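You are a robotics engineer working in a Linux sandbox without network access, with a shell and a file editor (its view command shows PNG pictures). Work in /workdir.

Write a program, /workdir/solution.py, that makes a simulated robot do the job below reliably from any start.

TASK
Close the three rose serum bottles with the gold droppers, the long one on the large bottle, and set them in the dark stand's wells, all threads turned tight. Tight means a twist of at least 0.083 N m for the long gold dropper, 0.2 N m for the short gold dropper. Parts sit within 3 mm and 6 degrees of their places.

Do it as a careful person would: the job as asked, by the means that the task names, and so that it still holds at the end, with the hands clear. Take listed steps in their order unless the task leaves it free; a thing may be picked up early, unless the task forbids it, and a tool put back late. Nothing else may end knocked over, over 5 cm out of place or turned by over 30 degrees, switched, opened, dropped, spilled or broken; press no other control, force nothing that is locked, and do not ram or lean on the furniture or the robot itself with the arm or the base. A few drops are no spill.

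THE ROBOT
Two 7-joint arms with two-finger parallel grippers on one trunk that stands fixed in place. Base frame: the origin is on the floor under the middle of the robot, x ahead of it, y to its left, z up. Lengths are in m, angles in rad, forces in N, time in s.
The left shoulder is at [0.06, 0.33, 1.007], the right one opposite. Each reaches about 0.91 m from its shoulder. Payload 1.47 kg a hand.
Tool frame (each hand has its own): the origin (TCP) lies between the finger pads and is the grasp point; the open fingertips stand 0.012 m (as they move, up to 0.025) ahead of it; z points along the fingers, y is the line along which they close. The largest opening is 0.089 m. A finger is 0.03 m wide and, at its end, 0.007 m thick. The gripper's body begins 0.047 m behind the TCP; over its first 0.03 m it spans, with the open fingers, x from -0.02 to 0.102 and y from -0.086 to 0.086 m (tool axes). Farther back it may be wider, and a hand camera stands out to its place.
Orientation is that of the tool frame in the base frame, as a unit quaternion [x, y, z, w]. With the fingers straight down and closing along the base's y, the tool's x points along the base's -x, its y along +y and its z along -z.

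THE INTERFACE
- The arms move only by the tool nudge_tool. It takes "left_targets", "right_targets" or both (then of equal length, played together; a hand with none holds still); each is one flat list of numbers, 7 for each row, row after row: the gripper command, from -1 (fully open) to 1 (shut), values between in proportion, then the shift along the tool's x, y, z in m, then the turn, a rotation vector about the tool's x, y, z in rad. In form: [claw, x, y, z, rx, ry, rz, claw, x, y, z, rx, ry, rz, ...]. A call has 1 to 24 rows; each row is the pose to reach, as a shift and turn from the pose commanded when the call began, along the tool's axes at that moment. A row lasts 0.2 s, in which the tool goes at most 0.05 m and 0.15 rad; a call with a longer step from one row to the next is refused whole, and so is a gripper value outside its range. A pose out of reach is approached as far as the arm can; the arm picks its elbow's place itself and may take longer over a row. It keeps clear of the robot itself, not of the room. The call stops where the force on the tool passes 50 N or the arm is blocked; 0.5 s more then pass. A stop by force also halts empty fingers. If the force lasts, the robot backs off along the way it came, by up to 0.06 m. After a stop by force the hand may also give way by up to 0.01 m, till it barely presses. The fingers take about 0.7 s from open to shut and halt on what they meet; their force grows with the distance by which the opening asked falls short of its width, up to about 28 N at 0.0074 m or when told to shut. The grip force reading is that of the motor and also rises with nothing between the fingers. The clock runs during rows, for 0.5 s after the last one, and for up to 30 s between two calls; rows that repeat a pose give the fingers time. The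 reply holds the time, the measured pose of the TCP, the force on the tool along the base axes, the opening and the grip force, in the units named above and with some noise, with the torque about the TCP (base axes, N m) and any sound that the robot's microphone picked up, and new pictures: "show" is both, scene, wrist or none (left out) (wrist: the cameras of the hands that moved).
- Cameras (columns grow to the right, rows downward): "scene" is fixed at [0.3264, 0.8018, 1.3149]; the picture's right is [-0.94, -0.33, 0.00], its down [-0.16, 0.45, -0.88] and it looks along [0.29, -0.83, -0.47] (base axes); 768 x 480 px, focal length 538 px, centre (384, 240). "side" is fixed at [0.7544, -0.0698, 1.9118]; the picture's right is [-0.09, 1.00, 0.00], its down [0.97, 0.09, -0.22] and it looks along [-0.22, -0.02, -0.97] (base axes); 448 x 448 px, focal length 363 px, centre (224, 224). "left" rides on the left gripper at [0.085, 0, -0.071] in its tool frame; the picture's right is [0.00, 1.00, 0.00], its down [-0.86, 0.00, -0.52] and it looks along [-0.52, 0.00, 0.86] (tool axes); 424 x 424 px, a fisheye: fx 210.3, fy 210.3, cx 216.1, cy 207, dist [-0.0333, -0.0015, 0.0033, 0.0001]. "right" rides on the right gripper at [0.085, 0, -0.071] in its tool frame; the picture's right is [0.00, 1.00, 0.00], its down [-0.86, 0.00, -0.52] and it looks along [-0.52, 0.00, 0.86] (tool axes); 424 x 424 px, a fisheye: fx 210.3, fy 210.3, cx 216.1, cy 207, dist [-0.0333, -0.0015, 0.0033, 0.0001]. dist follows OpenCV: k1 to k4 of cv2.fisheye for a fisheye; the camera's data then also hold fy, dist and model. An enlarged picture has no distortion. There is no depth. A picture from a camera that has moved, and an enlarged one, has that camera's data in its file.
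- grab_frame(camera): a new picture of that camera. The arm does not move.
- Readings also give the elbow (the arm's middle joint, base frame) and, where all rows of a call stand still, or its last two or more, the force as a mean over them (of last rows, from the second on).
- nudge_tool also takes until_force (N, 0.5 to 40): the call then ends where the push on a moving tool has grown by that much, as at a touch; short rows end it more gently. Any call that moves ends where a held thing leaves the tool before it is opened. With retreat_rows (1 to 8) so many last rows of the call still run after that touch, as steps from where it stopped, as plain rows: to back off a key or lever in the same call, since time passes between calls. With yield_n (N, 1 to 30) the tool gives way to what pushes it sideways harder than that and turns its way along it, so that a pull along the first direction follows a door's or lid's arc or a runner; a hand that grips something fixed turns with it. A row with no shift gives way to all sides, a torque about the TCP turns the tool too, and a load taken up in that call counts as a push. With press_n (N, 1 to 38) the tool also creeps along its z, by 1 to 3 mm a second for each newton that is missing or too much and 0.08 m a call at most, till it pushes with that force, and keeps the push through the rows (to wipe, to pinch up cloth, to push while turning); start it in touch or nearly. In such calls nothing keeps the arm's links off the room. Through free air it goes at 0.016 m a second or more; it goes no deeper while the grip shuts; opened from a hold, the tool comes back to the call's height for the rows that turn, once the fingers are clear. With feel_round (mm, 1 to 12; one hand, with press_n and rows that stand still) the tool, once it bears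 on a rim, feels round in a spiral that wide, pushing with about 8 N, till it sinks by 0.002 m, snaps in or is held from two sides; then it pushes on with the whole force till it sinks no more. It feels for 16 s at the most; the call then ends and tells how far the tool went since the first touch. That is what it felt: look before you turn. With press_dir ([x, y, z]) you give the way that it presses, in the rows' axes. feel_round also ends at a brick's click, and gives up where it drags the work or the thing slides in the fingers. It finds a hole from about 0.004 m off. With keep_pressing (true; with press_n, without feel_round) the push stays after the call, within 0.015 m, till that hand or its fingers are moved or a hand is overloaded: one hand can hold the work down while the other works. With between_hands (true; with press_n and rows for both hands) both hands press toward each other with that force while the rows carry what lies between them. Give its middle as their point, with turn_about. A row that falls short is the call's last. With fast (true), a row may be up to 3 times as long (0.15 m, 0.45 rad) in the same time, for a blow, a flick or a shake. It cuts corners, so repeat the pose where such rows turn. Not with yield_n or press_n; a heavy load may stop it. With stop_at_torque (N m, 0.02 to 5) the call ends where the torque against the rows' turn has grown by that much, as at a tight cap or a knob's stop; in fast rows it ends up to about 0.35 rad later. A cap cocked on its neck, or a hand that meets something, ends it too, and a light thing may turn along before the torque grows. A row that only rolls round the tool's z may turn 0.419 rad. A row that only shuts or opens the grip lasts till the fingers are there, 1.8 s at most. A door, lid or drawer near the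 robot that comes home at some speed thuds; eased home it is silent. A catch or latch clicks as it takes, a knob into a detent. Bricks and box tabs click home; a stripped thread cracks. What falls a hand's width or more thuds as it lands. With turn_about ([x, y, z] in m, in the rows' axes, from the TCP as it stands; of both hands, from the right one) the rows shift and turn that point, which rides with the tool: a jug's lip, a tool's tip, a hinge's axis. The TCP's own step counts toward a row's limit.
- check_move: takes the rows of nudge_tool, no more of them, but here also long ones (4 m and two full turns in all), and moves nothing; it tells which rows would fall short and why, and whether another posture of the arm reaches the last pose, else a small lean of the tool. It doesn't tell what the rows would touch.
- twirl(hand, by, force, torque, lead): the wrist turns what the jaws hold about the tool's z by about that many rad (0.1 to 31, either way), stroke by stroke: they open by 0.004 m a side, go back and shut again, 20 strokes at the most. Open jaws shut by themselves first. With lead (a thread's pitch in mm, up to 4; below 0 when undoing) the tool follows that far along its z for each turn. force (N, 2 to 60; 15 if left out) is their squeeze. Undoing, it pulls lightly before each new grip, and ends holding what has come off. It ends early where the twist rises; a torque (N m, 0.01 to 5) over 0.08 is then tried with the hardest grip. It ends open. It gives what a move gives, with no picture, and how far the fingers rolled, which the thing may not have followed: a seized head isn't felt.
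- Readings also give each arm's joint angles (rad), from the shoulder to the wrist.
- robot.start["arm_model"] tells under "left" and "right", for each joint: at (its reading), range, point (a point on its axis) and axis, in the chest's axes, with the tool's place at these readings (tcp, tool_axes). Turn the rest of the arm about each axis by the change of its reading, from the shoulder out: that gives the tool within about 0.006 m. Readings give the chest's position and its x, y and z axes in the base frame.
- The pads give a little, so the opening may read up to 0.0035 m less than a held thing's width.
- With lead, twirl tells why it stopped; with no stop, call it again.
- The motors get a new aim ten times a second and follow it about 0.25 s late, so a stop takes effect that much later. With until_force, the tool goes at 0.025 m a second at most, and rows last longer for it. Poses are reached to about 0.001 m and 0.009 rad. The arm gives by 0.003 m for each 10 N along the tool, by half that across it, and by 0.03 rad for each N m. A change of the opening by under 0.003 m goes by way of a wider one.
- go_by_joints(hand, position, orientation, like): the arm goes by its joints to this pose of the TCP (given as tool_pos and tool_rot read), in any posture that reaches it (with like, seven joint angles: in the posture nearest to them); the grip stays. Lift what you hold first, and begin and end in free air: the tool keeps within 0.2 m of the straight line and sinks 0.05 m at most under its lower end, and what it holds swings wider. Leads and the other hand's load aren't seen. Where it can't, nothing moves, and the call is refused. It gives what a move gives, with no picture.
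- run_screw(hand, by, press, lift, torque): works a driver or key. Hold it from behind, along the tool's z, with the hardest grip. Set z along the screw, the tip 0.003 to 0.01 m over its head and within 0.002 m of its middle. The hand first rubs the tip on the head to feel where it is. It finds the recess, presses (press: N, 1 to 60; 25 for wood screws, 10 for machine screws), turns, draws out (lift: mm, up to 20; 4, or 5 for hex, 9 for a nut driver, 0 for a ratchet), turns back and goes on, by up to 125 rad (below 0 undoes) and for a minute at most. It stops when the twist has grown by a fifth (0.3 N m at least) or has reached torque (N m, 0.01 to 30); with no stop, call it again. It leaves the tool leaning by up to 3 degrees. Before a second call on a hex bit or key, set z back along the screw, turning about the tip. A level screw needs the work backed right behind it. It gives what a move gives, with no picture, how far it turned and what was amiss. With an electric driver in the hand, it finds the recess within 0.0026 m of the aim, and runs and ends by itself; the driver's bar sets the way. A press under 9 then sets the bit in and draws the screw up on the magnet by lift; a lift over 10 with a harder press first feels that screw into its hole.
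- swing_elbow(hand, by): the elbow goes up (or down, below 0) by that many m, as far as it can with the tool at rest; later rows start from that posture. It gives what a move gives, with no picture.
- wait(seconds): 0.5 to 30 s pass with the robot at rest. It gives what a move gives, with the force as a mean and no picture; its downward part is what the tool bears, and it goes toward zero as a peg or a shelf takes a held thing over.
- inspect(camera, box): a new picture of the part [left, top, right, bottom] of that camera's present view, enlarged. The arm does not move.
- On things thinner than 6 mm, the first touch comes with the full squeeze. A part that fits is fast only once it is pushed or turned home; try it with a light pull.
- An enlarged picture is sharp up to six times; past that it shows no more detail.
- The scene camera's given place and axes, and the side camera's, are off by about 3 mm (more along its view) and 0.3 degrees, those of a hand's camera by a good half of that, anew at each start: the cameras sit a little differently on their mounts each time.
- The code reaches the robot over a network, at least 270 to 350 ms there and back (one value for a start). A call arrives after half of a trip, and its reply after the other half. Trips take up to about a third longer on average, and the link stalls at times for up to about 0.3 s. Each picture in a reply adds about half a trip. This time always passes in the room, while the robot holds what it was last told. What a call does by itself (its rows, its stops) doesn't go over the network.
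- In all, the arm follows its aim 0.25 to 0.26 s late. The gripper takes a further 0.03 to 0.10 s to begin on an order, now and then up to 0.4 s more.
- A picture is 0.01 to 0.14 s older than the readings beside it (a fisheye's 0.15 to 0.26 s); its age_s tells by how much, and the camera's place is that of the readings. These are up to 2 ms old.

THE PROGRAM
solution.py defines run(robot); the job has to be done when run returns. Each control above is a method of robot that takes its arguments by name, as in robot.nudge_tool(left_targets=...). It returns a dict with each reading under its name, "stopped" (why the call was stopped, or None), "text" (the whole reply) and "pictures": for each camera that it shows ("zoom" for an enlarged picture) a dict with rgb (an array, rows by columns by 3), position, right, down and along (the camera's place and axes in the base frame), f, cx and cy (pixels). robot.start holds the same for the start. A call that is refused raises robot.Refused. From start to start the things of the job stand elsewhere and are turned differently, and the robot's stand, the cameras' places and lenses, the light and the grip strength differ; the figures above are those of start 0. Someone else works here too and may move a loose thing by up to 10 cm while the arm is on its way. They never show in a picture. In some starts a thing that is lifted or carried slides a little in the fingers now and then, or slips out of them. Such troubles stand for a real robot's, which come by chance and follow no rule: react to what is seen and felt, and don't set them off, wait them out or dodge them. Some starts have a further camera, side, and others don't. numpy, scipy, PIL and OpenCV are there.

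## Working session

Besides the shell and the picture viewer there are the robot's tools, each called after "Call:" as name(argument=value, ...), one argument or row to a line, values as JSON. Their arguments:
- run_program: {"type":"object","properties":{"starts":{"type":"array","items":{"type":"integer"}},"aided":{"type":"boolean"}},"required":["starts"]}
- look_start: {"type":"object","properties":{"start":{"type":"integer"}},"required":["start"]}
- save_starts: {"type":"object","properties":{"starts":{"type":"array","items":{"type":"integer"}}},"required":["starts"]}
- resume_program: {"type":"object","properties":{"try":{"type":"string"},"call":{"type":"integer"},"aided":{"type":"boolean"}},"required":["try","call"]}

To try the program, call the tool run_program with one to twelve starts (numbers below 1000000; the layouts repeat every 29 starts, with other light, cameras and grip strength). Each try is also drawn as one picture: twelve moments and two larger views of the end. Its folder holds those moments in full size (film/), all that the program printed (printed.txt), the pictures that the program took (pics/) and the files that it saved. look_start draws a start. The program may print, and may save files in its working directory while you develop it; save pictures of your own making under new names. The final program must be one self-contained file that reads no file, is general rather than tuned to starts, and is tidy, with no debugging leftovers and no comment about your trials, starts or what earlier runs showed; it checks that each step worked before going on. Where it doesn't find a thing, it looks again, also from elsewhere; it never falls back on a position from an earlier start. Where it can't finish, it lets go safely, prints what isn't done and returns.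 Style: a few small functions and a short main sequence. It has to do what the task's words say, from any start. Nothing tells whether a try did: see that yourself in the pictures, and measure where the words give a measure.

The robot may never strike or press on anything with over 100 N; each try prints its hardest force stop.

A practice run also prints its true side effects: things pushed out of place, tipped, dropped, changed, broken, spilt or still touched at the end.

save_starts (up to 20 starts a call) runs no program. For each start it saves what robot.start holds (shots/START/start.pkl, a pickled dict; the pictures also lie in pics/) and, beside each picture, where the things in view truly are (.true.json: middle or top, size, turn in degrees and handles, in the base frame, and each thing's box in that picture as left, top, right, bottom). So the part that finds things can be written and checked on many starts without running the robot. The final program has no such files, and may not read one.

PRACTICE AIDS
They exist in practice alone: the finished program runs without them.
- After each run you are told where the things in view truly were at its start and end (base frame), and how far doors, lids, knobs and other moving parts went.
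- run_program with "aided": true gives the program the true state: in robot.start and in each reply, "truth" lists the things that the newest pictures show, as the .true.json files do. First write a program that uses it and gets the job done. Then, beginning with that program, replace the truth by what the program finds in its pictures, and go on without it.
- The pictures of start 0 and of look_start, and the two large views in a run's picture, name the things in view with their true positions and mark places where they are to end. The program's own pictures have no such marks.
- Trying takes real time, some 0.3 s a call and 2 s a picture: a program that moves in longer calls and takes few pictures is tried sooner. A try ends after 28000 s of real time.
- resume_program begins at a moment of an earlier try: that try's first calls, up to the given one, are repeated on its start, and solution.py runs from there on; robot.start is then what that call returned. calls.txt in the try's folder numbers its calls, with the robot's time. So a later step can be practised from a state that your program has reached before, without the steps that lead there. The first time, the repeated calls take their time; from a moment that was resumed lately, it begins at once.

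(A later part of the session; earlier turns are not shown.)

```bash
cd /workdir && cat src/b_vision.py && cat lib1.py
```

```text
# ---------------------------------------------------------------- seeing

CAMERA_MOUNT = np.array([0.085, 0.0, -0.0705])
CAMERA_AXES = np.array([[0, 1, 0], [-0.856, 0, -0.517], [-0.517, 0, 0.856]])
GOOD_FIT = 0.25


def yellow(r, g, b):
    return (g - b) / g - 0.5 * (r - g) / r


def red(r, g, b):
    return (r - g) / r


def dark(r, g, b):
    return -(r + g + b) / np.percentile(r + g + b, 90)


def project(lens, axes, eye, points):
    d = (np.asarray(points) - eye) @ axes.T
    if lens.get("model") == "fisheye":
        r = np.maximum(np.hypot(d[..., 0], d[..., 1]), 1e-9)
        angle = np.arctan2(r, d[..., 2])
        scale = np.polyval([*lens["dist"][::-1], 1], angle ** 2) * angle / r
    else:
        scale = 1 / d[..., 2]
    return d[..., :2] * (lens["f"] * scale)[..., None] + [lens["cx"] - 0.5, lens["cy"] - 0.5]


class View:
    """A hand camera's picture, with the camera's place in the frame of the tool readings."""

    def __init__(self, picture, tcp, mount):
        self.lens, self.tcp = picture, tcp
        self.axes = np.array([picture["right"], picture["down"], picture["along"]])
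        self.tool = Rot.from_matrix(self.axes.T @ CAMERA_AXES)
        self.eye = tcp + self.tool.apply(mount)
        self.rgb = picture["rgb"].astype(np.float32) + 4
        self.maps = {}

    def project(self, points):
        return project(self.lens, self.axes, self.eye, points)

    def sample(self, colour, pixels, blur=0.5):
        """A measure of colour at the pixels; nan outside the picture."""
        if (colour, blur) not in self.maps:
            channels = cv2.split(cv2.GaussianBlur(self.rgb, (0, 0), blur))
            self.maps[colour, blur] = colour(*channels).astype(np.float32)
        grid = pixels.reshape(-1, pixels.shape[-2], 2).astype(np.float32)
        values = cv2.remap(self.maps[colour, blur], grid, None, cv2.INTER_LINEAR, borderValue=np.nan)
        return values.reshape(pixels.shape[:-1])

    def outline(self, parts, gap=5):
        """Points in space along the outline of some convex parts, and its normals in the picture."""
        points, normals, hulls = [], [], []
        for corners in parts:
            order = cv2.convexHull(self.project(corners).astype(np.float32), returnPoints=False)[:, 0]
            corners = corners[order]
            pixels = self.project(corners)
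            edges = np.roll(pixels, -1, 0) - pixels
            lengths = np.linalg.norm(edges, axis=1) + 1e-9
            outward = edges[:, ::-1] * [1, -1] / lengths[:, None]
            ends = np.r_[0, np.cumsum(lengths)]
            marks = np.arange(gap / 2, ends[-1], gap)
            i = np.searchsorted(ends, marks) - 1
            share = ((marks - ends[i]) / lengths[i])[:, None]
            points.append(corners[i] * (1 - share) + np.roll(corners, -1, 0)[i] * share)
            normals.append(outward[i])
            hulls.append((outward, (outward * pixels).sum(1)))
        points, normals = np.vstack(points), np.vstack(normals)
        beside = self.project(points) + normals
        covered = np.any([(beside @ n.T < d).all(1) for n, d in hulls], 0)
        return points[~covered], normals[~covered]

    def contrast(self, colour, points, normals, probe):
        """How clearly the colour drops across an outline, from -1 to 1."""
        pixels, blur = self.project(points), max(round(probe) / 2, 0.5)
        drop = self.sample(colour, pixels - probe * normals, blur) - self.sample(colour, pixels + probe * normals, blur)
        drop = np.nan_to_num(drop)
        return np.mean(drop / (np.abs(drop) + 0.15), -1)


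def climb(score, spread, rounds=12, count=200):
    """The step that scores best, by the cross-entropy method.  score(steps, coarseness) rates many."""
    random = np.random.RandomState(0)
    best, cov = np.zeros(len(spread)), np.diag(np.square(spread))
    for i in range(rounds):
        steps = np.vstack([best, random.multivariate_normal(best, cov, count)])
        elite = steps[np.argsort(-score(steps, (1 - i / (rounds - 1)) ** 2))[:count // 10]]
        best = elite[0] if i < 4 else elite[:5].mean(0)
        cov = 0.3 * cov + np.cov(elite.T)
    return best


def edges_of(thing, view):
    """(colour, points, normals) for each set of edges by which a thing shows in a view."""
    def outline(parts):
        return view.outline([thing.rot.apply(part) + thing.pos for part in parts])

    points, normals = outline(thing.kind.parts)
    if thing.kind is not STAND:
        keep = ((points - thing.pos) @ thing.axis > thing.kind.coloured_from) | (thing.tilt > 0.5)
        return [(yellow, points[keep], normals[keep])]
    wells = [lathe((23 if size == "large" else 13.2, 18)) + [x, 0, 0] for x, size in WELLS]
    return [(red, points, normals), (dark, *outline(wells))]


def fit(thing, views, spread, frame=Rot.identity()):
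    """Shift and turn a thing till its outline suits the views; returns it and a score for each view.

    spread tells how far to search: three shifts and three turns, along the axes of frame."""
    spread = np.array(spread, float)
    for wide in (1.0, 0.2):
        edges = [edges_of(thing, view) for view in views]
        pivot = thing.at(thing.kind.grip_from)

        def scores(steps, coarseness):
            turns = Rot.from_rotvec(frame.apply(steps[:, 3:])).as_matrix().transpose(0, 2, 1)
            pivots = (pivot + frame.apply(steps[:, :3]))[:, None]
            probe = 2 + 12 * wide * coarseness
            return np.array([np.mean([view.contrast(colour, (points - pivot) @ turns + pivots, normals, probe)
                                      for colour, points, normals in sets], 0)
                             for view, sets in zip(views, edges)])

        step = climb(lambda *args: scores(*args).mean(0), spread * wide)
        turn = Rot.from_rotvec(frame.apply(step[3:]))
        thing = Thing(thing.kind, pivot + frame.apply(step[:3]) + turn.apply(thing.pos - pivot), turn * thing.rot)
    return thing, scores(step[None], 0)[:, 0]


def mount_error(views, opening):
    """How far a camera sits from its nominal place, from a view of each of its open fingers."""
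    def plate(half_width, tip, inner, outer):
        arc = np.linspace(0, np.pi / 2, 7)
        rim = [(half_width - 3 + 3 * np.cos(a), tip - 3 + 3 * np.sin(a)) for a in arc] + [(half_width, -28)]
        return np.vstack([block((-x, x), (inner, outer), (z,)) for x, z in rim]) + [0, opening / 2, 0]

    edges = []
    for view, side in zip(views, (-1, 1)):
        finger = [plate(15.5, 12, 2, 7) * [1, side, 1], plate(14.5, 11, 0, 2) * [1, side, 1]]
        points, normals = view.outline([view.tool.apply(part) + view.tcp for part in finger], gap=3)
        tip = view.tool.inv().apply(points - view.tcp)[:, 2] > 0.002
        edges.append((view, points[tip], normals[tip]))

    def score(steps, coarseness):
        return np.mean([view.contrast(dark, points - view.tool.apply(steps)[:, None], normals, 2 + 10 * coarseness)
                        for view, points, normals in edges], 0)

    error = climb(score, [0.002] * 3, rounds=18)
    return error, score(error[None], 0)[0]


class Survey:
    """Level maps of the table, pieced together from wide views."""
    CELL = 0.002
    X, Y = np.meshgrid(np.arange(0.33, 0.95, CELL), np.arange(-0.56, 0.64, CELL), indexing="ij")

    def __init__(self, views):
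        self.views = views
        board = np.nanmedian(self.layers(yellow, BOARD_TOP), 0)
        self.board = self.rectangle(board, BOARD_SIZE, BOARD_TOP, np.radians(np.arange(80, 101)))
        local = self.local(self.board)
        on_board = (np.abs(local[..., 0]) < BOARD_SIZE[0] / 2) & (np.abs(local[..., 1]) < BOARD_SIZE[1] / 2)
        self.casts = np.nanmedian(self.layers(yellow, BOARD_TOP)[:, on_board], 1)[:, None, None]

    def layers(self, colour, z):
        """Each view's colour at the height z; nan where the view does not show it."""
        points = np.dstack([self.X, self.Y, np.full_like(self.X, z)])
        layers = []
        for view in self.views:
            pixels, rays = view.project(points), (points - view.eye) @ view.tool.as_matrix()
            layer = view.sample(colour, pixels)
            behind_fingers = -rays[..., 0] > 0.8 * rays[..., 2]
            layer[behind_fingers | (np.linalg.norm(pixels - view.rgb.shape[0] / 2, axis=-1) > 200)] = np.nan
            layers.append(layer)
        return np.array(layers)

    def local(self, pose):
        return (np.dstack([self.X, self.Y, np.zeros_like(self.X)]) - pose[0]) @ pose[1].as_matrix()

    def rectangle(self, values, size, z, angles, band=0.012):
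        """Place and turn of the rectangle across whose border the values drop most."""
        values = np.nan_to_num(values, nan=np.nanmedian(values)).astype(np.float32)
        reach = np.arange(-160, 161) if size[0] > 0.3 else np.arange(-65, 66)
        grid = np.dstack([*np.meshgrid(reach, reach, indexing="ij"), np.zeros((len(reach),) * 2)]) * self.CELL
        found = []
        for angle in angles:
            outside = (np.abs(grid @ spin(angle).as_matrix())[..., :2] - np.array(size) / 2).max(-1)
            inner, outer = (outside <= 0) & (outside > -band), (outside > 0) & (outside < band)
            match = cv2.filter2D(values, -1, (inner / inner.sum() - outer / outer.sum()).astype(np.float32))
            i = np.unravel_index(match.argmax(), match.shape)
            found.append((match[i], np.array([self.X[i], self.Y[i], z]), spin(angle)))
        return max(found, key=lambda f: f[0])[1:]

    def table_edge(self):
        """x of the table's front edge."""
        beside = np.abs(self.Y[0] - self.board[0][1]) < BOARD_SIZE[0] / 2
        tones = [np.nanmedian(self.layers(colour, TABLE_TOP)[:, :, beside], (0, 2)) for colour in (dark, yellow)]
        drop = -np.gradient(gaussian_filter(np.nan_to_num(tones[0] + 2 * tones[1]), 1.5))
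        gap = self.board[0][0] - BOARD_SIZE[1] / 2 - self.X[:, 0]
        return self.X[np.argmax(np.where((gap > 0.008) & (gap < 0.1), drop, -np.inf)), 0]

    def crate(self):
        """The light wooden crate of spare bottles behind the board."""
        z = TABLE_TOP + 0.022
        wood = np.nanmedian(self.layers(yellow, z) - self.casts + self.layers(red, z), 0)
        wood[self.X < self.board[0][0] + BOARD_SIZE[1] / 2] = np.nan
        return self.rectangle(np.clip(wood, -0.1, 0.2), CRATE_SIZE, TABLE_TOP, [np.pi / 2])

    def stand(self):
        z = BOARD_TOP + STAND_HEIGHT
        wood = np.nanmedian(self.layers(red, z) - np.maximum(self.layers(yellow, z) - self.casts, 0) * 2, 0)
        pos, rot = self.rectangle(wood, STAND_SIZE, BOARD_TOP, np.radians(np.arange(0, 180, 3)))
        ways = [fit(Thing(STAND, pos, rot * spin(a)), self.views, [0.002] * 3 + [0, 0, 0.02]) for a in (0, np.pi)]
        return max(ways, key=lambda way: way[1].sum())[0]

    def rack(self):
        black = np.nanmedian(self.layers(dark, BOARD_TOP + 0.006) - 3 * self.layers(red, BOARD_TOP + 0.006), 0)
        black[flat_distance(np.dstack([self.X, self.Y]), self.board[0][:2]) > 0.42] = np.nan
        black[self.X < self.board[0][0] - BOARD_SIZE[1] / 2 - 0.03] = np.nan
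        return self.rectangle(black, RACK_SIZE, BOARD_TOP, np.radians(np.arange(0, 180, 3)))

    def amber_spots(self, heights, zone):
        """Places in the zone where all views agree on something amber at these heights, clearest first."""
        levels = []
        for z in heights:
            layers = np.sort(self.layers(yellow, z) - self.casts, 0)
            count = np.isfinite(layers).sum(0)
            levels.append(np.where(count >= 5, layers[1], np.where(count >= 2, layers[0], 0)))
        amber = gaussian_filter(np.mean(np.clip(levels, 0, 0.3), 0), 1.5)
        peaks = (amber == maximum_filter(amber, 11)) & (amber > 0.03) & zone
        order = np.argsort(-amber[peaks])
        return np.c_[self.X[peaks], self.Y[peaks], amber[peaks]][order]

import numpy as np, pickle, cv2
from scipy.spatial.transform import Rotation as Rot
from lib0 import project
np.set_printoptions(precision=4,suppress=True,linewidth=160)
FLIP=Rot.from_quat([0,1,0,0])
SH={'left':np.array([.06,.33,1.007]),'right':np.array([.06,-.33,1.007])}
def ori(yaw,lean=(0,0)):
    return Rot.from_euler('z',yaw)*Rot.from_rotvec([lean[0],lean[1],0])*FLIP
def split(R):
    q=(R*FLIP.inv()).as_quat(); yaw=2*np.arctan2(q[2],q[3])
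    return yaw,(Rot.from_euler('z',-yaw)*R*FLIP.inv()).as_rotvec()[:2]
class Arm:
    def __init__(s,bot,h): s.b=bot; s.h=h; s.claw=-1.
    def g(s,k): return s.b.last[s.h+'_'+k]
    @property
    def p(s): return np.array(s.g('tool_pos'))
    @property
    def R(s): return Rot.from_quat(s.g('tool_rot'))
    def az(s,p): d=np.asarray(p)-SH[s.h]; return np.arctan2(d[1],d[0])
    def unwrap(s,yaw,p): a=s.az(p); return a+(yaw-a)%(2*np.pi)
    def st(s): return f"p={s.p} F={s.g('contact_force')} T={s.g('wrist_torque')} w={s.g('gripper_width')} gf={s.g('gripper_force')} q={np.round(s.g('joint angles'),2).tolist()}"
    def move(s,p=None,yaw=None,lean=None,width=None,step=0.04,fine=False,wrap=True,quiet=False,**k):
        if width is not None: s.claw=float(np.clip(1-width/0.0445,-1,1))
        p0=s.p; y0,l0=split(s.R)
        p=p0 if p is None else np.array(p,float); l1=l0 if lean is None else np.array(lean,float)
        if yaw is None: y1=y0
        elif wrap: y0=s.unwrap(y0,p0); y1=s.unwrap(yaw,p)
        else: y1=y0+(yaw-y0+np.pi)%(2*np.pi)-np.pi
        n=max(1,int(np.ceil(1.2*max(np.linalg.norm(p-p0)/step,np.hypot(y1-y0,np.linalg.norm(l1-l0))/0.13))))
        t=np.arange(1,n+1)/n; t=t+0.2*np.sin(np.pi*t)/np.pi*1.0 if n>3 else t
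        ps=[(p0+(p-p0)*u,ori(y0+(y1-y0)*u,l0+(l1-l0)*u)) for u in t]
        ps.append(ps[-1]); base=(p0,s.R)
        for i in range(0,len(ps),22):
            rows=[]
            for P,R in ps[i:i+22]: rows+=[s.claw,*base[1].inv().apply(P-base[0]),*(base[1].inv()*R).as_rotvec()]
            o=s.b.call('nudge_tool',**{s.h+'_targets':[float(x) for x in rows]},**k); base=(P,R)
            if o['stopped']: break
        if fine and not o['stopped']:
            for _ in range(2):
                e=s.R.inv().apply(p-s.p); r=(s.R.inv()*ps[-1][1]).as_rotvec()
                if np.linalg.norm(e)<3e-4 and np.linalg.norm(r)<3e-3: break
                o=s.b.call('nudge_tool',**{s.h+'_targets':[float(x) for x in [s.claw,*e,*r]*2]})
        if not quiet: print(s.b.n,'move',s.h,'err',np.round((s.p-p)*1000,1),round((s.R.inv()*ps[-1][1]).magnitude(),4),o['stopped'],s.st())
        return o
    def grip(s,width):
        s.claw=float(np.clip(1-width/0.0445,-1,1))
        o=s.b.call('nudge_tool',**{s.h+'_targets':[s.claw,0,0,0,0,0,0]})
        print(s.b.n,'grip',s.h,s.st()); return o
class Bot:
    def __init__(s,robot):
        s.r=robot; s.last=dict(robot.start); s.n=0; s.L=Arm(s,'left'); s.Rr=Arm(s,'right')
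    def call(s,name,**k):
        o=getattr(s.r,name)(**k); s.n+=1
        s.last.update(o); return o
    def save(s,name,pic):
        cv2.imwrite(name+'.png',pic['rgb'][:,:,::-1]); pickle.dump((pic,{k:v for k,v in s.last.items() if k!='pictures'}),open(name+'.pkl','wb'))
    def frame(s,cam,name=None):
        pic=s.call('grab_frame',camera=cam)['pictures'][cam]
        if name: s.save(name,pic)
        return pic
    def zoom(s,cam,P,half,name=None,pic=None):
        pic=pic or s.frame(cam)
        u,v=project(pic,P); H,W=pic['rgb'].shape[:2]
        z=s.call('inspect',camera=cam,box=[int(max(0,u-half)),int(max(0,v-half)),int(min(W,u+half)),int(min(H,v+half))])['pictures']['zoom']
        if name: s.save(name,z)
        return z
    def truth(s,*names):
        T=s.last.get('truth',[])
        if isinstance(T,dict): T=T.get('things',T)
        for t in T:
            if any(n in t['name'] for n in names): print('   truth',{k:v for k,v in t.items() if k not in('box','size')})
def extra(o): return [l for l in o['text'].split('\n') if not l.startswith(('left_','right_','chest','time_s'))]
```

```bash
cd /workdir && cat solution.py && cat t.py && cat kin.py && cat show_truth.py && cat m.py
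```

```text
import sys; sys.path.insert(0,'/workdir')
from lib1 import *
import io,contextlib
def reach(h,p,R):
    z=R.apply([0,0,1]); f=p-0.247*z-SH[h]; a=f@z
    return np.hypot(a,np.linalg.norm(f-a*z)-0.076)
def things(b): return b.last['truth']['things'] if isinstance(b.last['truth'],dict) else b.last['truth']
def run(robot):
    with open('log.txt','w') as f, contextlib.redirect_stdout(f): main(robot)
def main(robot):
    b=Bot(robot); L,R=b.L,b.Rr; rs=np.random.RandomState(1)
    T=[t for t in things(b) if any(n in t['name'] for n in('rose','gold','dark w'))]
    T=list({(t['name'],tuple(t['centre'])):t for t in T}.values())
    home={'left':([0.36,0.52,1.08],1.3),'right':([0.36,-0.52,1.08],-1.3)}
    R.move(*home['right'],(0,0))
    for A,sg,ys in ((L,1,(0.38,0.12)),(R,-1,(-0.28,-0.02))):
        for i,y in enumerate(ys):
            P=[0.56,y,1.06]
            A.move(P,A.az(P)+sg*0.6,(0,0)); b.frame(A.h,f'ov_{A.h}{i}')
        P=[0.58,ys[1]+sg*0.05,1.06]
        A.move(P,np.pi,(0,0)); pic=b.frame(A.h,f'ov_{A.h}2')
        for w in (0.089,0.04):
            A.grip(w)
            for s in ((-1,1) if w>0.05 else (0,)):
                b.zoom(A.h,A.p+A.R.apply([0,s*0.048,0.0]),40 if s else 65,f'fin_{A.h}{w*1000:.0f}_{s+1}',pic)
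        A.grip(0.089)
        for k,t in enumerate(T):
            c=np.array(t['centre']); top=t['foot_top_z'][1]
            if (np.linalg.norm(c-SH['left'])<np.linalg.norm(c-SH['right']))!=(A is L): continue
            P=np.r_[c[:2]+rs.randn(2)*0.003,0.96 if 'gold' in t['name'] else 0.94]
            d=P-SH[A.h]; d[2]=0; d/=np.linalg.norm(d)
            while reach(A.h,P,ori(0))>0.63: P-=0.005*d
            for j,phi in enumerate((0.5,1,1.5)):
                A.move(P,A.az(P)+phi*np.pi,(0,0))
                pic=b.frame(A.h) if j else b.frame(A.h,f'cf_{k}')
                b.last['target']=t
                b.zoom(A.h,np.r_[c[:2],top-0.02],90 if 'dark' in t['name'] else 55 if 'large' in t['name'] else 40,f'cl_{t["name"][:2]}{k}_{j}',pic)
        A.move(A.p+[0,0,0.05]*1)
        A.move(*home[A.h],(0,0))
exec(open('src/a_head.py').read()+open('src/b_vision.py').read())
import pickle,glob,time,json
warnings.simplefilter('ignore'); np.set_printoptions(precision=3,suppress=True,linewidth=170)
def load(f,m=None):
    p,d=pickle.load(open(f,'rb'))
    h=min(('left','right'),key=lambda h:np.linalg.norm(p['position']-d[h+'_tool_pos']))
    return View(p,np.array(d[h+'_tool_pos']),CAMERA_MOUNT+(m[h] if m else 0))
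for s in (0,8,15,23):
    t=time.time()
    m={h:mount_error([load(f'runs/006_start{s}/fin_{h}89_{k}.pkl') for k in(0,2)],0.0888)[0] for h in ('left','right')}
    S=Survey([load(f,m) for f in sorted(glob.glob(f'runs/006_start{s}/ov_*.pkl'))])
    P=lambda n,p:print('  ',n,p[0],round(np.degrees(p[1].as_rotvec()[2])))
    print(s,'edge',S.table_edge()); P('board',S.board); c=S.crate(); P('crate',c); P('rack',S.rack()); st=S.stand(); P('stand',(st.pos,st.rot))
    zone=S.X<c[0][0]-0.045
    for hs in ((0.835,0.845,0.866),(0.792,0.802,0.812),(0.768,0.775)): print('  ',hs,S.amber_spots(hs,zone)[:6].round(3).tolist())
    print(time.time()-t)
import numpy as np
from scipy.spatial.transform import Rotation as Rot
from scipy.optimize import least_squares
class Kin:
    def __init__(s,start,h):
        m=start['arm_model'][h]; s.m=m
        s.at=np.array(m['at']); s.rng=np.array(m['range']); s.chest=np.array(start['chest position'])
        s.pt=np.array(m['point'])+s.chest; s.ax=np.array(m['axis']); s.ax/=np.linalg.norm(s.ax,axis=1)[:,None]
        s.tcp=np.array(m['tcp'])+s.chest; s.R=Rot.from_matrix(np.array(m['tool_axes']).T).as_matrix()
    def fk(s,q):
        Rs=Rot.from_rotvec(s.ax*(np.asarray(q)-s.at)[:,None]).as_matrix()
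        R=np.eye(3); t=np.zeros(3); pts=[]; axs=[]
        for i in range(7):
            pts.append(R@s.pt[i]+t); axs.append(R@s.ax[i])
            t=t+R@(s.pt[i]-Rs[i]@s.pt[i]); R=R@Rs[i]
        return R@s.tcp+t,R@s.R,np.array(pts),np.array(axs)
    def ik(s,p,R,q0,margin=0.05,it=80):
        q=np.array(q0,float); Rm=R.as_matrix()
        for _ in range(it):
            t,Rt,pts,axs=s.fk(q)
            e=np.r_[p-t,0.3*Rot.from_matrix(Rm@Rt.T).as_rotvec()]
            if np.linalg.norm(e)<2e-4: return q
            J=np.vstack([np.cross(axs,t-pts).T,0.3*axs.T])
            dq=J.T@np.linalg.solve(J@J.T+1e-4*np.eye(6),e)
            q=np.clip(q+dq*min(1,0.3/np.abs(dq).max()),s.rng[:,0]+margin,s.rng[:,1]-margin)
        return None
import json,glob,pickle,sys
for s in range(int(sys.argv[1]),int(sys.argv[2])):
    d=pickle.load(open(f'shots/{s}/start.pkl','rb'))
    seen={}
    for f in glob.glob(f'shots/{s}/pics/*.true.json'):
        for t in json.load(open(f))['things']:
            seen[(t['name'],tuple(t.get('centre',t.get('top',[]))))]=t
    o=f"{s} c{len(d['pictures'])}"
    for k,t in sorted(seen.items()):
        n=t['name']
        if n[:5] in('dark ','large','long ','cream') or n.startswith('small rose'):
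            c=t['centre']
            o+=f" {n[:2]}({c[0]*1000:.0f},{c[1]*1000:.0f}"+(f",{t['yaw']:.0f}°" if n[:2] in('da','lo') else '')+(f" z{t['foot_top_z'][0]}" if t['foot_top_z'][0]!=0.763 and n[:2] not in ('lo','cr') else '')+(f" TILT{t['tilt']}" if t['tilt'] else '')+")"
    print(o)
import sys,cv2,numpy as np
def mont(files,out,cols=3,size=None):
    ims=[cv2.imread(f) for f in files]
    h=size or max(i.shape[0] for i in ims)
    ims=[cv2.resize(i,(int(i.shape[1]*h/i.shape[0]),h),interpolation=cv2.INTER_AREA if i.shape[0]>h else cv2.INTER_CUBIC) for i in ims]
    for i,f in zip(ims,files): cv2.putText(i,f.split('/')[-1][:-4],(4,14),0,.45,(0,255,255),1)
    rows=[np.hstack(ims[i:i+cols]) for i in range(0,len(ims),cols)]
    W=max(r.shape[1] for r in rows)
    cv2.imwrite(out,np.vstack([np.pad(r,((0,0),(0,W-r.shape[1]),(0,0))) for r in rows]))
if __name__=='__main__': mont(sys.argv[3:],'v/m.png',int(sys.argv[1]),int(sys.argv[2]))
```

```bash
cd /workdir && python show_truth.py 0 29; ls runs/005_start1 runs/005_start1/film; cat runs/005_start1/calls.txt | cut -c1-200 | head -80
```

```text
0 c4 da(682,311,-95°) la(581,7) lo(710,-167,-91°) sm(546,225 z0.755) sm(594,199)
1 c4 cr(615,59) da(653,86,-42°) la(664,322) lo(661,-139,-87°) sm(531,-25) sm(609,-35)
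2 c4 da(662,-75,-179°) la(753,175) lo(710,-235,-90°) sm(608,70) sm(686,180)
3 c4 cr(553,83) da(536,157,-142°) la(508,339) lo(586,-118,-91°) sm(495,35) sm(630,354)
4 c4 cr(567,-19) da(584,-36,73°) la(497,32) lo(593,-220,-93°) sm(610,248) sm(639,162)
5 c4 cr(602,-85) da(628,-80,98°) la(593,143) lo(634,-286,-91°) sm(540,-96) sm(676,235 z0.755)
6 c4 cr(607,129) da(586,179,117°) la(669,315) lo(650,-70,-88°) sm(562,50) sm(614,395)
7 c4 cr(604,137) da(551,-76,90°) la(696,322) lo(642,-63,-89°) sm(512,347) sm(670,105)
8 c4 da(609,169,111°) la(563,323) lo(693,-104,-90°) sm(618,-63) sm(785,222 z0.751 TILT67)
9 c4 da(695,55,-171°) la(754,193) lo(691,-177,-93°) sm(587,-59) sm(772,249)
10 c4 cr(657,54) da(728,84,-101°) la(581,298) lo(700,-145,-88°) sm(637,72) sm(643,144)
11 c4 cr(525,-53) da(471,-128,90°) la(476,15) lo(560,-253,-90°) sm(488,79) sm(546,137)
12 c4 da(692,134,-96°) la(598,150) lo(700,-116,-92°) sm(591,-79) sm(709,335)
13 c4 cr(568,106) da(542,97,94°) la(487,359) lo(592,-96,-93°) sm(576,283) sm(668,252)
14 c4 cr(660,-34) da(592,152,-101°) la(682,147) lo(692,-235,-91°) sm(672,234) sm(720,86)
15 c4 da(668,-28,-5°) la(679,64) lo(700,-250,-90°) sm(622,207) sm(781,178 z0.755)
16 c4 cr(609,89) da(638,56,151°) la(616,267) lo(641,-112,-91°) sm(578,342) sm(590,158)
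17 c4 cr(568,9) da(516,193,-95°) la(519,-5) lo(595,-192,-92°) sm(539,64) sm(624,265)
18 c4 da(675,120,3°) la(666,214) lo(715,-116,-89°) sm(615,36) sm(732,228)
19 c4 cr(613,43) da(645,-317,6° z0.755) la(601,329) lo(651,-157,-89°) sm(516,95) sm(584,-24)
20 c4 cr(555,96) da(601,349,-49°) la(477,68) lo(590,-104,-90°) sm(522,-52) sm(532,175)
21 c4 da(592,-220,-83°) la(738,64) lo(710,-261,-90°) sm(575,-28) sm(578,198)
22 c4 cr(629,39) da(679,35,-89°) la(710,206) lo(668,-160,-89°) sm(563,-153) sm(613,58)
23 c4 cr(570,72) da(571,121,144°) la(546,327) lo(607,-127,-89°) sm(641,342) sm(694,283 z0.749 TILT59)
24 c4 cr(663,-21) da(705,42,48°) la(634,214) lo(706,-219,-88°) sm(556,229) sm(627,-147)
25 c4 da(613,67,163°) la(648,279) lo(645,-113,-93°) sm(542,341) sm(544,203)
26 c4 cr(619,-54) da(669,-57,-88°) la(682,97) lo(661,-253,-88°) sm(570,-103) sm(573,-12)
27 c4 da(657,263,105°) la(590,406) lo(649,6,-89°) sm(517,194) sm(575,157)
28 c4 cr(535,190) da(585,185,-90°) la(511,240) lo(571,-10,-90°) sm(450,285) sm(567,355)
runs/005_start1:
calls.txt
film
film.png
held.pkl
held.png
hold.pkl
hold.png
pics
printed.txt
s_pre.pkl
s_pre.png
solution.py
z_held.pkl
z_held.png
z_hold.pkl
z_hold.png
z_pre.pkl
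z_pre.png
z_pre2.pkl
z_pre2.png
z_touch.pkl
z_touch.png
z_tw0.pkl
z_tw0.png
z_tw1.pkl
z_tw1.png
z_tw2.pkl
z_tw2.png
z_tw3.pkl
z_tw3.png
z_tw4.pkl
z_tw4.png

runs/005_start1/film:
00_0s.png
01_8s.png
02_22s.png
03_28s.png
04_34s.png
05_39s.png
06_49s.png
07_69s.png
08_93s.png
09_106s.png
10_131s.png
11_132s.png
1 4.0 s nudge_tool
2 7.7 s go_by_joints
3 9.7 s nudge_tool
4 11.0 s nudge_tool
5 12.2 s nudge_tool
6 14.7 s nudge_tool
7 15.9 s nudge_tool
8 17.1 s nudge_tool
9 18.5 s nudge_tool
10 18.9 s grab_frame
11 19.4 s inspect
12 22.1 s nudge_tool
13 23.3 s nudge_tool
14 24.5 s nudge_tool
15 26.6 s nudge_tool
16 27.8 s nudge_tool
17 29.1 s nudge_tool
18 30.5 s nudge_tool
19 33.0 s nudge_tool
20 33.3 s grab_frame
21 33.8 s inspect
22 36.0 s nudge_tool
23 37.4 s nudge_tool
24 38.7 s nudge_tool
25 39.9 s nudge_tool
26 40.2 s grab_frame
27 40.8 s inspect
28 41.3 s grab_frame
29 41.8 s inspect
30 44.7 s nudge_tool
31 45.0 s inspect
32 49.3 s nudge_tool
33 49.6 s inspect
34 50.2 s grab_frame
35 69.1 s twirl
36 69.4 s inspect
37 70.0 s grab_frame
38 93.3 s twirl
39 93.6 s inspect
40 94.2 s grab_frame
41 106.2 s twirl
42 106.5 s inspect
43 107.0 s grab_frame
44 118.6 s twirl
45 118.9 s inspect
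46 119.5 s grab_frame
47 130.8 s twirl
48 131.2 s inspect
49 131.7 s grab_frame
```

View /workdir/start0/pics/000_scene.png

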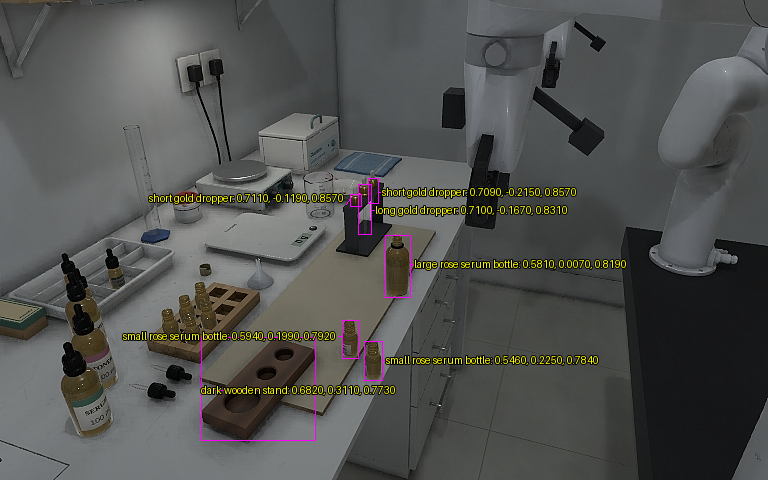

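```bash
cd /workdir && cat runs/005_start1/solution.py; cut -c1-330 runs/005_start1/printed.txt | head -70
```

```text
import sys; sys.path.insert(0,'/workdir')
from lib1 import *
def run(robot):
    b=Bot(robot); L,R=b.L,b.Rr
    B=np.array([0.531,-0.025,0.763]); D=np.array([0.659,-0.091,0.867])
    yaw=-0.3; u=np.array([np.cos(yaw),np.sin(yaw),0]); Z=np.array([0,0,1.])
    side=(0,-np.pi/2)
    R.move([0.55,-0.25,1.03],-np.pi/2,(0,0),width=0.04)
    o=b.call('go_by_joints',hand='left',position=list(B-0.09*u+0.18*Z),orientation=list(ori(yaw,side).as_quat()),like=[0.8,0.6,0.1,2.3,-2.6,1.5,-0.1]); print(extra(o),L.st())
    L.move(B-0.09*u+0.02*Z,yaw,side,width=0.05,wrap=False,fine=True)
    L.move(B-0.008*u+0.02*Z,yaw,side,wrap=False,step=0.015,fine=True)
    L.grip(0)
    p=b.frame('left','hold'); b.truth('small rose'); b.zoom('left',B+0.05*Z,60,'z_hold',p)
    R.move(D+0.08*Z,-np.pi/2,(0,0),width=0.04,fine=True)
    R.move(D+0.027*Z,step=0.015,fine=True)
    R.grip(0)
    R.move(D+0.08*Z,step=0.01)
    p=b.frame('right','held'); b.truth('short gold'); b.zoom('right',R.p-0.03*Z,60,'z_held',p)
    R.move([B[0],B[1],0.947],-np.pi/2,(0,0))
    R.move(B+(0.058+0.038+0.027+0.005)*Z,fine=True)
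    p=b.frame('left'); b.zoom('left',B+0.07*Z,60,'z_pre',p); b.truth('short gold','small rose')
    b.zoom('scene',B+0.07*Z,120,'s_pre')
    R.move(B+(0.058+0.027+0.004)*Z,step=0.008,until_force=4)
    b.zoom('left',B+0.07*Z,60,'z_pre2',p)
    o=R.move(B+(0.04+0.027)*Z,step=0.001,until_force=3); print(extra(o))
    b.zoom('left',B+0.06*Z,60,'z_touch',p);b.frame('left'); b.truth('short gold','small rose')
    for i in range(5):
        o=b.call('twirl',hand='right',by=6.28,force=20,lead=3.2,torque=0.25); print(b.n,extra(o),R.st(),L.st())
        b.zoom('left',B+0.06*Z,60,f'z_tw{i}',p); b.frame('left'); b.truth('short gold','small rose')
1 move right err [ 0.1 -1.2 -0.3] 0.0058 None p=[ 0.5501 -0.2512  1.0297] F=[-0.7, -0.4, -0.5] T=[0.03, 0.0, -0.01] w=0.0398 gf=0.1 q=[0.8, 0.08, -0.66, 1.78, 0.05, 1.3, -1.45]
[] p=[0.4448 0.0015 0.9428] F=[0.6, 0.7, -0.5] T=[-0.02, -0.01, 0.02] w=0.089 gf=0.0 q=[0.69, 0.07, 0.3, 2.66, -2.41, 1.26, -0.29]
5 move left err [-0.2  0.1  0.2] 0.007 None p=[0.4448 0.0017 0.7832] F=[0.3, -0.4, 0.3] T=[0.02, -0.02, 0.01] w=0.0502 gf=0.0 q=[0.75, 0.69, 0.24, 2.5, -2.51, 1.7, -0.1]
8 move left err [ 0.3 -0.2  0.3] 0.007 None p=[ 0.5237 -0.0228  0.7833] F=[2.0, 0.0, 2.6] T=[0.06, 0.1, -0.03] w=0.0502 gf=0.1 q=[0.7, 0.74, 0.15, 2.28, -2.64, 1.52, -0.15]
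9 grip left p=[ 0.5232 -0.0225  0.7829] F=[-0.2, -0.6, 0.6] T=[0.01, 0.0, 0.0] w=0.0247 gf=27.4 q=[0.7, 0.74, 0.16, 2.28, -2.62, 1.52, -0.15]
   truth {'name': 'small rose serum bottle', 'centre': [0.531, -0.025, 0.792], 'yaw': 133.0, 'tilt': 0, 'foot_top_z': [0.763, 0.821]}
   truth {'name': 'small rose serum bottle', 'centre': [0.609, -0.035, 0.792], 'yaw': 13.0, 'tilt': 0, 'foot_top_z': [0.763, 0.821]}
14 move right err [ 0.   0.2 -0.6] 0.0069 None p=[ 0.659  -0.0908  0.9464] F=[-0.5, 0.1, 0.4] T=[0.01, 0.0, -0.01] w=0.0398 gf=0.1 q=[0.68, 0.7, -0.48, 1.18, 0.31, 1.34, -1.34]
17 move right err [ 0.4 -0.3 -0.1] 0.0063 None p=[ 0.6594 -0.0913  0.8939] F=[0.3, -0.2, 0.0] T=[-0.01, -0.01, 0.03] w=0.0398 gf=0.0 q=[0.7, 0.73, -0.49, 1.29, 0.35, 1.2, -1.37]
18 grip right p=[ 0.6589 -0.0912  0.8936] F=[0.2, 0.4, -0.7] T=[0.0, 0.03, 0.0] w=0.0213 gf=27.7 q=[0.71, 0.72, -0.5, 1.3, 0.34, 1.2, -1.37]
19 move right err [0.5 0.  0.9] 0.0028 None p=[ 0.6595 -0.091   0.9479] F=[-0.3, -0.1, 0.3] T=[0.0, 0.0, -0.01] w=0.0213 gf=28.0 q=[0.69, 0.69, -0.49, 1.19, 0.31, 1.33, -1.35]
   truth {'name': 'short gold dropper', 'centre': [0.659, -0.091, 0.911], 'yaw': -87.0, 'tilt': 0, 'foot_top_z': [0.883, 0.939]}
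   truth {'name': 'short gold dropper', 'centre': [0.664, -0.187, 0.857], 'yaw': -87.0, 'tilt': 0, 'foot_top_z': [0.829, 0.885]}
22 move right err [-0.8  1.4  0.3] 0.0035 None p=[ 0.5302 -0.0236  0.9473] F=[0.0, -0.5, 0.3] T=[-0.01, 0.02, 0.0] w=0.0213 gf=28.0 q=[1.02, 0.36, -0.52, 1.68, 0.19, 1.15, -1.12]
25 move right err [-0.4 -0.1  0.3] 0.0 None p=[ 0.5306 -0.0251  0.8913] F=[-0.3, -0.2, 0.2] T=[0.0, 0.0, -0.03] w=0.0213 gf=28.5 q=[1.03, 0.42, -0.52, 1.77, 0.24, 1.01, -1.15]
   truth {'name': 'small rose serum bottle', 'centre': [0.531, -0.025, 0.792], 'yaw': 133.0, 'tilt': 0, 'foot_top_z': [0.763, 0.821]}
   truth {'name': 'small rose serum bottle', 'centre': [0.609, -0.035, 0.792], 'yaw': 13.0, 'tilt': 0, 'foot_top_z': [0.763, 0.821]}
   truth {'name': 'short gold dropper', 'centre': [0.531, -0.025, 0.854], 'yaw': -87.0, 'tilt': 0, 'foot_top_z': [0.826, 0.882]}
   truth {'name': 'short gold dropper', 'centre': [0.664, -0.187, 0.857], 'yaw': -87.0, 'tilt': 0, 'foot_top_z': [0.829, 0.885]}
30 move right err [-0.6 -0.5 -0.2] 0.0 None p=[ 0.5304 -0.0255  0.8518] F=[0.2, 0.3, 0.0] T=[-0.01, 0.02, 0.0] w=0.0213 gf=27.9 q=[1.01, 0.48, -0.49, 1.82, 0.27, 0.92, -1.18]
32 move right err [0.2 0.  9.5] 0.0 stopped in row 16 (right hand): the force on the tool changed by as much as was asked; the commanded pose now lies on the row's line, as far along as the tool got p=[ 0.5312 -0.025   0.8395] F=[-0.5, 0.6, 1.0] T=[-0.02, 0.03, 0.01] w=0.0213 gf=27.8 q=[1.0, 0.5, -0.48, 1.82, 0.28, 0.89, -1.18]
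["right joints allow a turn about the tool's z of: [4.712, -2.094]", "stopped in row 16 (right hand): the force on the tool changed by as much as was asked; the commanded pose now lies on the row's line, as far along as the tool got"]
   truth {'name': 'small rose serum bottle', 'centre': [0.531, -0.025, 0.792], 'yaw': 133.0, 'tilt': 0, 'foot_top_z': [0.763, 0.821]}
   truth {'name': 'small rose serum bottle', 'centre': [0.609, -0.035, 0.792], 'yaw': 13.0, 'tilt': 0, 'foot_top_z': [0.763, 0.821]}
   truth {'name': 'short gold dropper', 'centre': [0.531, -0.025, 0.803], 'yaw': -87.0, 'tilt': 0, 'foot_top_z': [0.775, 0.831]}
   truth {'name': 'short gold dropper', 'centre': [0.664, -0.187, 0.857], 'yaw': -87.0, 'tilt': 0, 'foot_top_z': [0.829, 0.885]}
35 ['fingers rolled: 6.283', 'strokes: 3'] p=[ 0.532  -0.0252  0.836 ] F=[0.2, 0.4, -1.1] T=[-0.02, 0.0, 0.05] w=0.0326 gf=0.0 q=[1.14, 0.56, -0.66, 1.8, 0.42, 0.93, 1.86] p=[ 0.5233 -0.0225  0.7829] F=[-0.7, 1.3, 0.5] T=[0.04, 0.01, -0.02] w=0.0247 gf=27.7 q=[0.7, 0.74, 0.16, 2.28, -2.62, 1.52, -0.15]
   truth {'name': 'small rose serum bottle', 'centre': [0.531, -0.025, 0.792], 'yaw': 133.0, 'tilt': 0, 'foot_top_z': [0.763, 0.821]}
   truth {'name': 'small rose serum bottle', 'centre': [0.609, -0.035, 0.792], 'yaw': 13.0, 'tilt': 0, 'foot_top_z': [0.763, 0.821]}
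   truth {'name': 'short gold dropper', 'centre': [0.531, -0.025, 0.799], 'yaw': -87.0, 'tilt': 0, 'foot_top_z': [0.771, 0.827]}
   truth {'name': 'short gold dropper', 'centre': [0.664, -0.187, 0.857], 'yaw': -87.0, 'tilt': 0, 'foot_top_z': [0.829, 0.885]}
38 ['fingers rolled: 2.758', 'strokes: 3', 'stopped: the twist at the wrist rose to the torque asked for'] p=[ 0.5306 -0.025   0.8354] F=[-0.2, -0.3, 0.1] T=[-0.01, 0.01, 0.02] w=0.0326 gf=0.1 q=[0.86, 0.48, -0.32, 1.82, 0.2, 0.88, 0.94] p=[ 0.5233 -0.0225  0.7829] F=[0.1, -0.2, 0.4] T=[-0.02, 0.01, 0.01] w=0.0235 gf=28.0 q=[0.7
   truth {'name': 'small rose serum bottle', 'centre': [0.529, -0.024, 0.792], 'yaw': 121.0, 'tilt': 0, 'foot_top_z': [0.763, 0.821]}
   truth {'name': 'small rose serum bottle', 'centre': [0.609, -0.035, 0.792], 'yaw': 13.0, 'tilt': 0, 'foot_top_z': [0.763, 0.821]}
   truth {'name': 'short gold dropper', 'centre': [0.529, -0.024, 0.798], 'yaw': 92.0, 'tilt': 0, 'foot_top_z': [0.77, 0.826]}
   truth {'name': 'short gold dropper', 'centre': [0.664, -0.187, 0.857], 'yaw': -87.0, 'tilt': 0, 'foot_top_z': [0.829, 0.885]}
41 ['fingers rolled: 0.035', 'strokes: 2', 'stopped: the twist at the wrist rose to the torque asked for'] p=[ 0.5302 -0.0252  0.8354] F=[-0.7, -0.6, 0.2] T=[-0.02, 0.02, 0.02] w=0.032 gf=0.1 q=[0.87, 0.48, -0.33, 1.83, 0.21, 0.88, 1.03] p=[ 0.5234 -0.0224  0.7829] F=[-0.4, -1.4, 0.0] T=[0.02, 0.0, 0.0] w=0.0235 gf=27.8 q=[0.7, 
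   truth {'name': 'small rose serum bottle', 'centre': [0.529, -0.024, 0.792], 'yaw': 121.0, 'tilt': 0, 'foot_top_z': [0.763, 0.821]}
   truth {'name': 'small rose serum bottle', 'centre': [0.609, -0.035, 0.792], 'yaw': 13.0, 'tilt': 0, 'foot_top_z': [0.763, 0.821]}
   truth {'name': 'short gold dropper', 'centre': [0.529, -0.024, 0.798], 'yaw': 90.0, 'tilt': 0, 'foot_top_z': [0.77, 0.825]}
   truth {'name': 'short gold dropper', 'centre': [0.664, -0.187, 0.857], 'yaw': -87.0, 'tilt': 0, 'foot_top_z': [0.829, 0.885]}
44 ['fingers rolled: 0.035', 'strokes: 2', 'stopped: the twist at the wrist rose to the torque asked for'] p=[ 0.5303 -0.0254  0.8355] F=[0.2, 0.2, 0.1] T=[-0.02, 0.02, 0.0] w=0.032 gf=0.0 q=[0.87, 0.48, -0.33, 1.83, 0.21, 0.87, 1.07] p=[ 0.5234 -0.0224  0.7829] F=[0.6, 0.3, 0.4] T=[-0.04, -0.01, 0.03] w=0.0235 gf=28.5 q=[0.7, 0
   truth {'name': 'small rose serum bottle', 'centre': [0.529, -0.024, 0.792], 'yaw': 121.0, 'tilt': 0, 'foot_top_z': [0.763, 0.821]}
   truth {'name': 'small rose serum bottle', 'centre': [0.609, -0.035, 0.792], 'yaw': 13.0, 'tilt': 0, 'foot_top_z': [0.763, 0.821]}
   truth {'name': 'short gold dropper', 'centre': [0.529, -0.024, 0.798], 'yaw': 88.0, 'tilt': 0, 'foot_top_z': [0.77, 0.825]}
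   truth {'name': 'short gold dropper', 'centre': [0.664, -0.187, 0.857], 'yaw': -87.0, 'tilt': 0, 'foot_top_z': [0.829, 0.885]}
47 ['fingers rolled: 0.035', 'strokes: 2', 'stopped: the twist at the wrist rose to the torque asked for'] p=[ 0.5305 -0.0259  0.8353] F=[0.1, -0.1, -0.2] T=[-0.03, 0.03, -0.02] w=0.032 gf=0.1 q=[0.87, 0.48, -0.34, 1.83, 0.21, 0.87, 1.12] p=[ 0.5234 -0.0224  0.7829] F=[0.2, -0.4, 0.6] T=[0.01, -0.02, -0.04] w=0.0235 gf=27.9 q=[0
   truth {'name': 'small rose serum bottle', 'centre': [0.529, -0.024, 0.792], 'yaw': 120.0, 'tilt': 0, 'foot_top_z': [0.763, 0.821]}
   truth {'name': 'small rose serum bottle', 'centre': [0.609, -0.035, 0.792], 'yaw': 13.0, 'tilt': 0, 'foot_top_z': [0.763, 0.821]}
   truth {'name': 'short gold dropper', 'centre': [0.529, -0.024, 0.797], 'yaw': 85.0, 'tilt': 0, 'foot_top_z': [0.77, 0.825]}
   truth {'name': 'short gold dropper', 'centre': [0.664, -0.187, 0.857], 'yaw': -87.0, 'tilt': 0, 'foot_top_z': [0.829, 0.885]}
```

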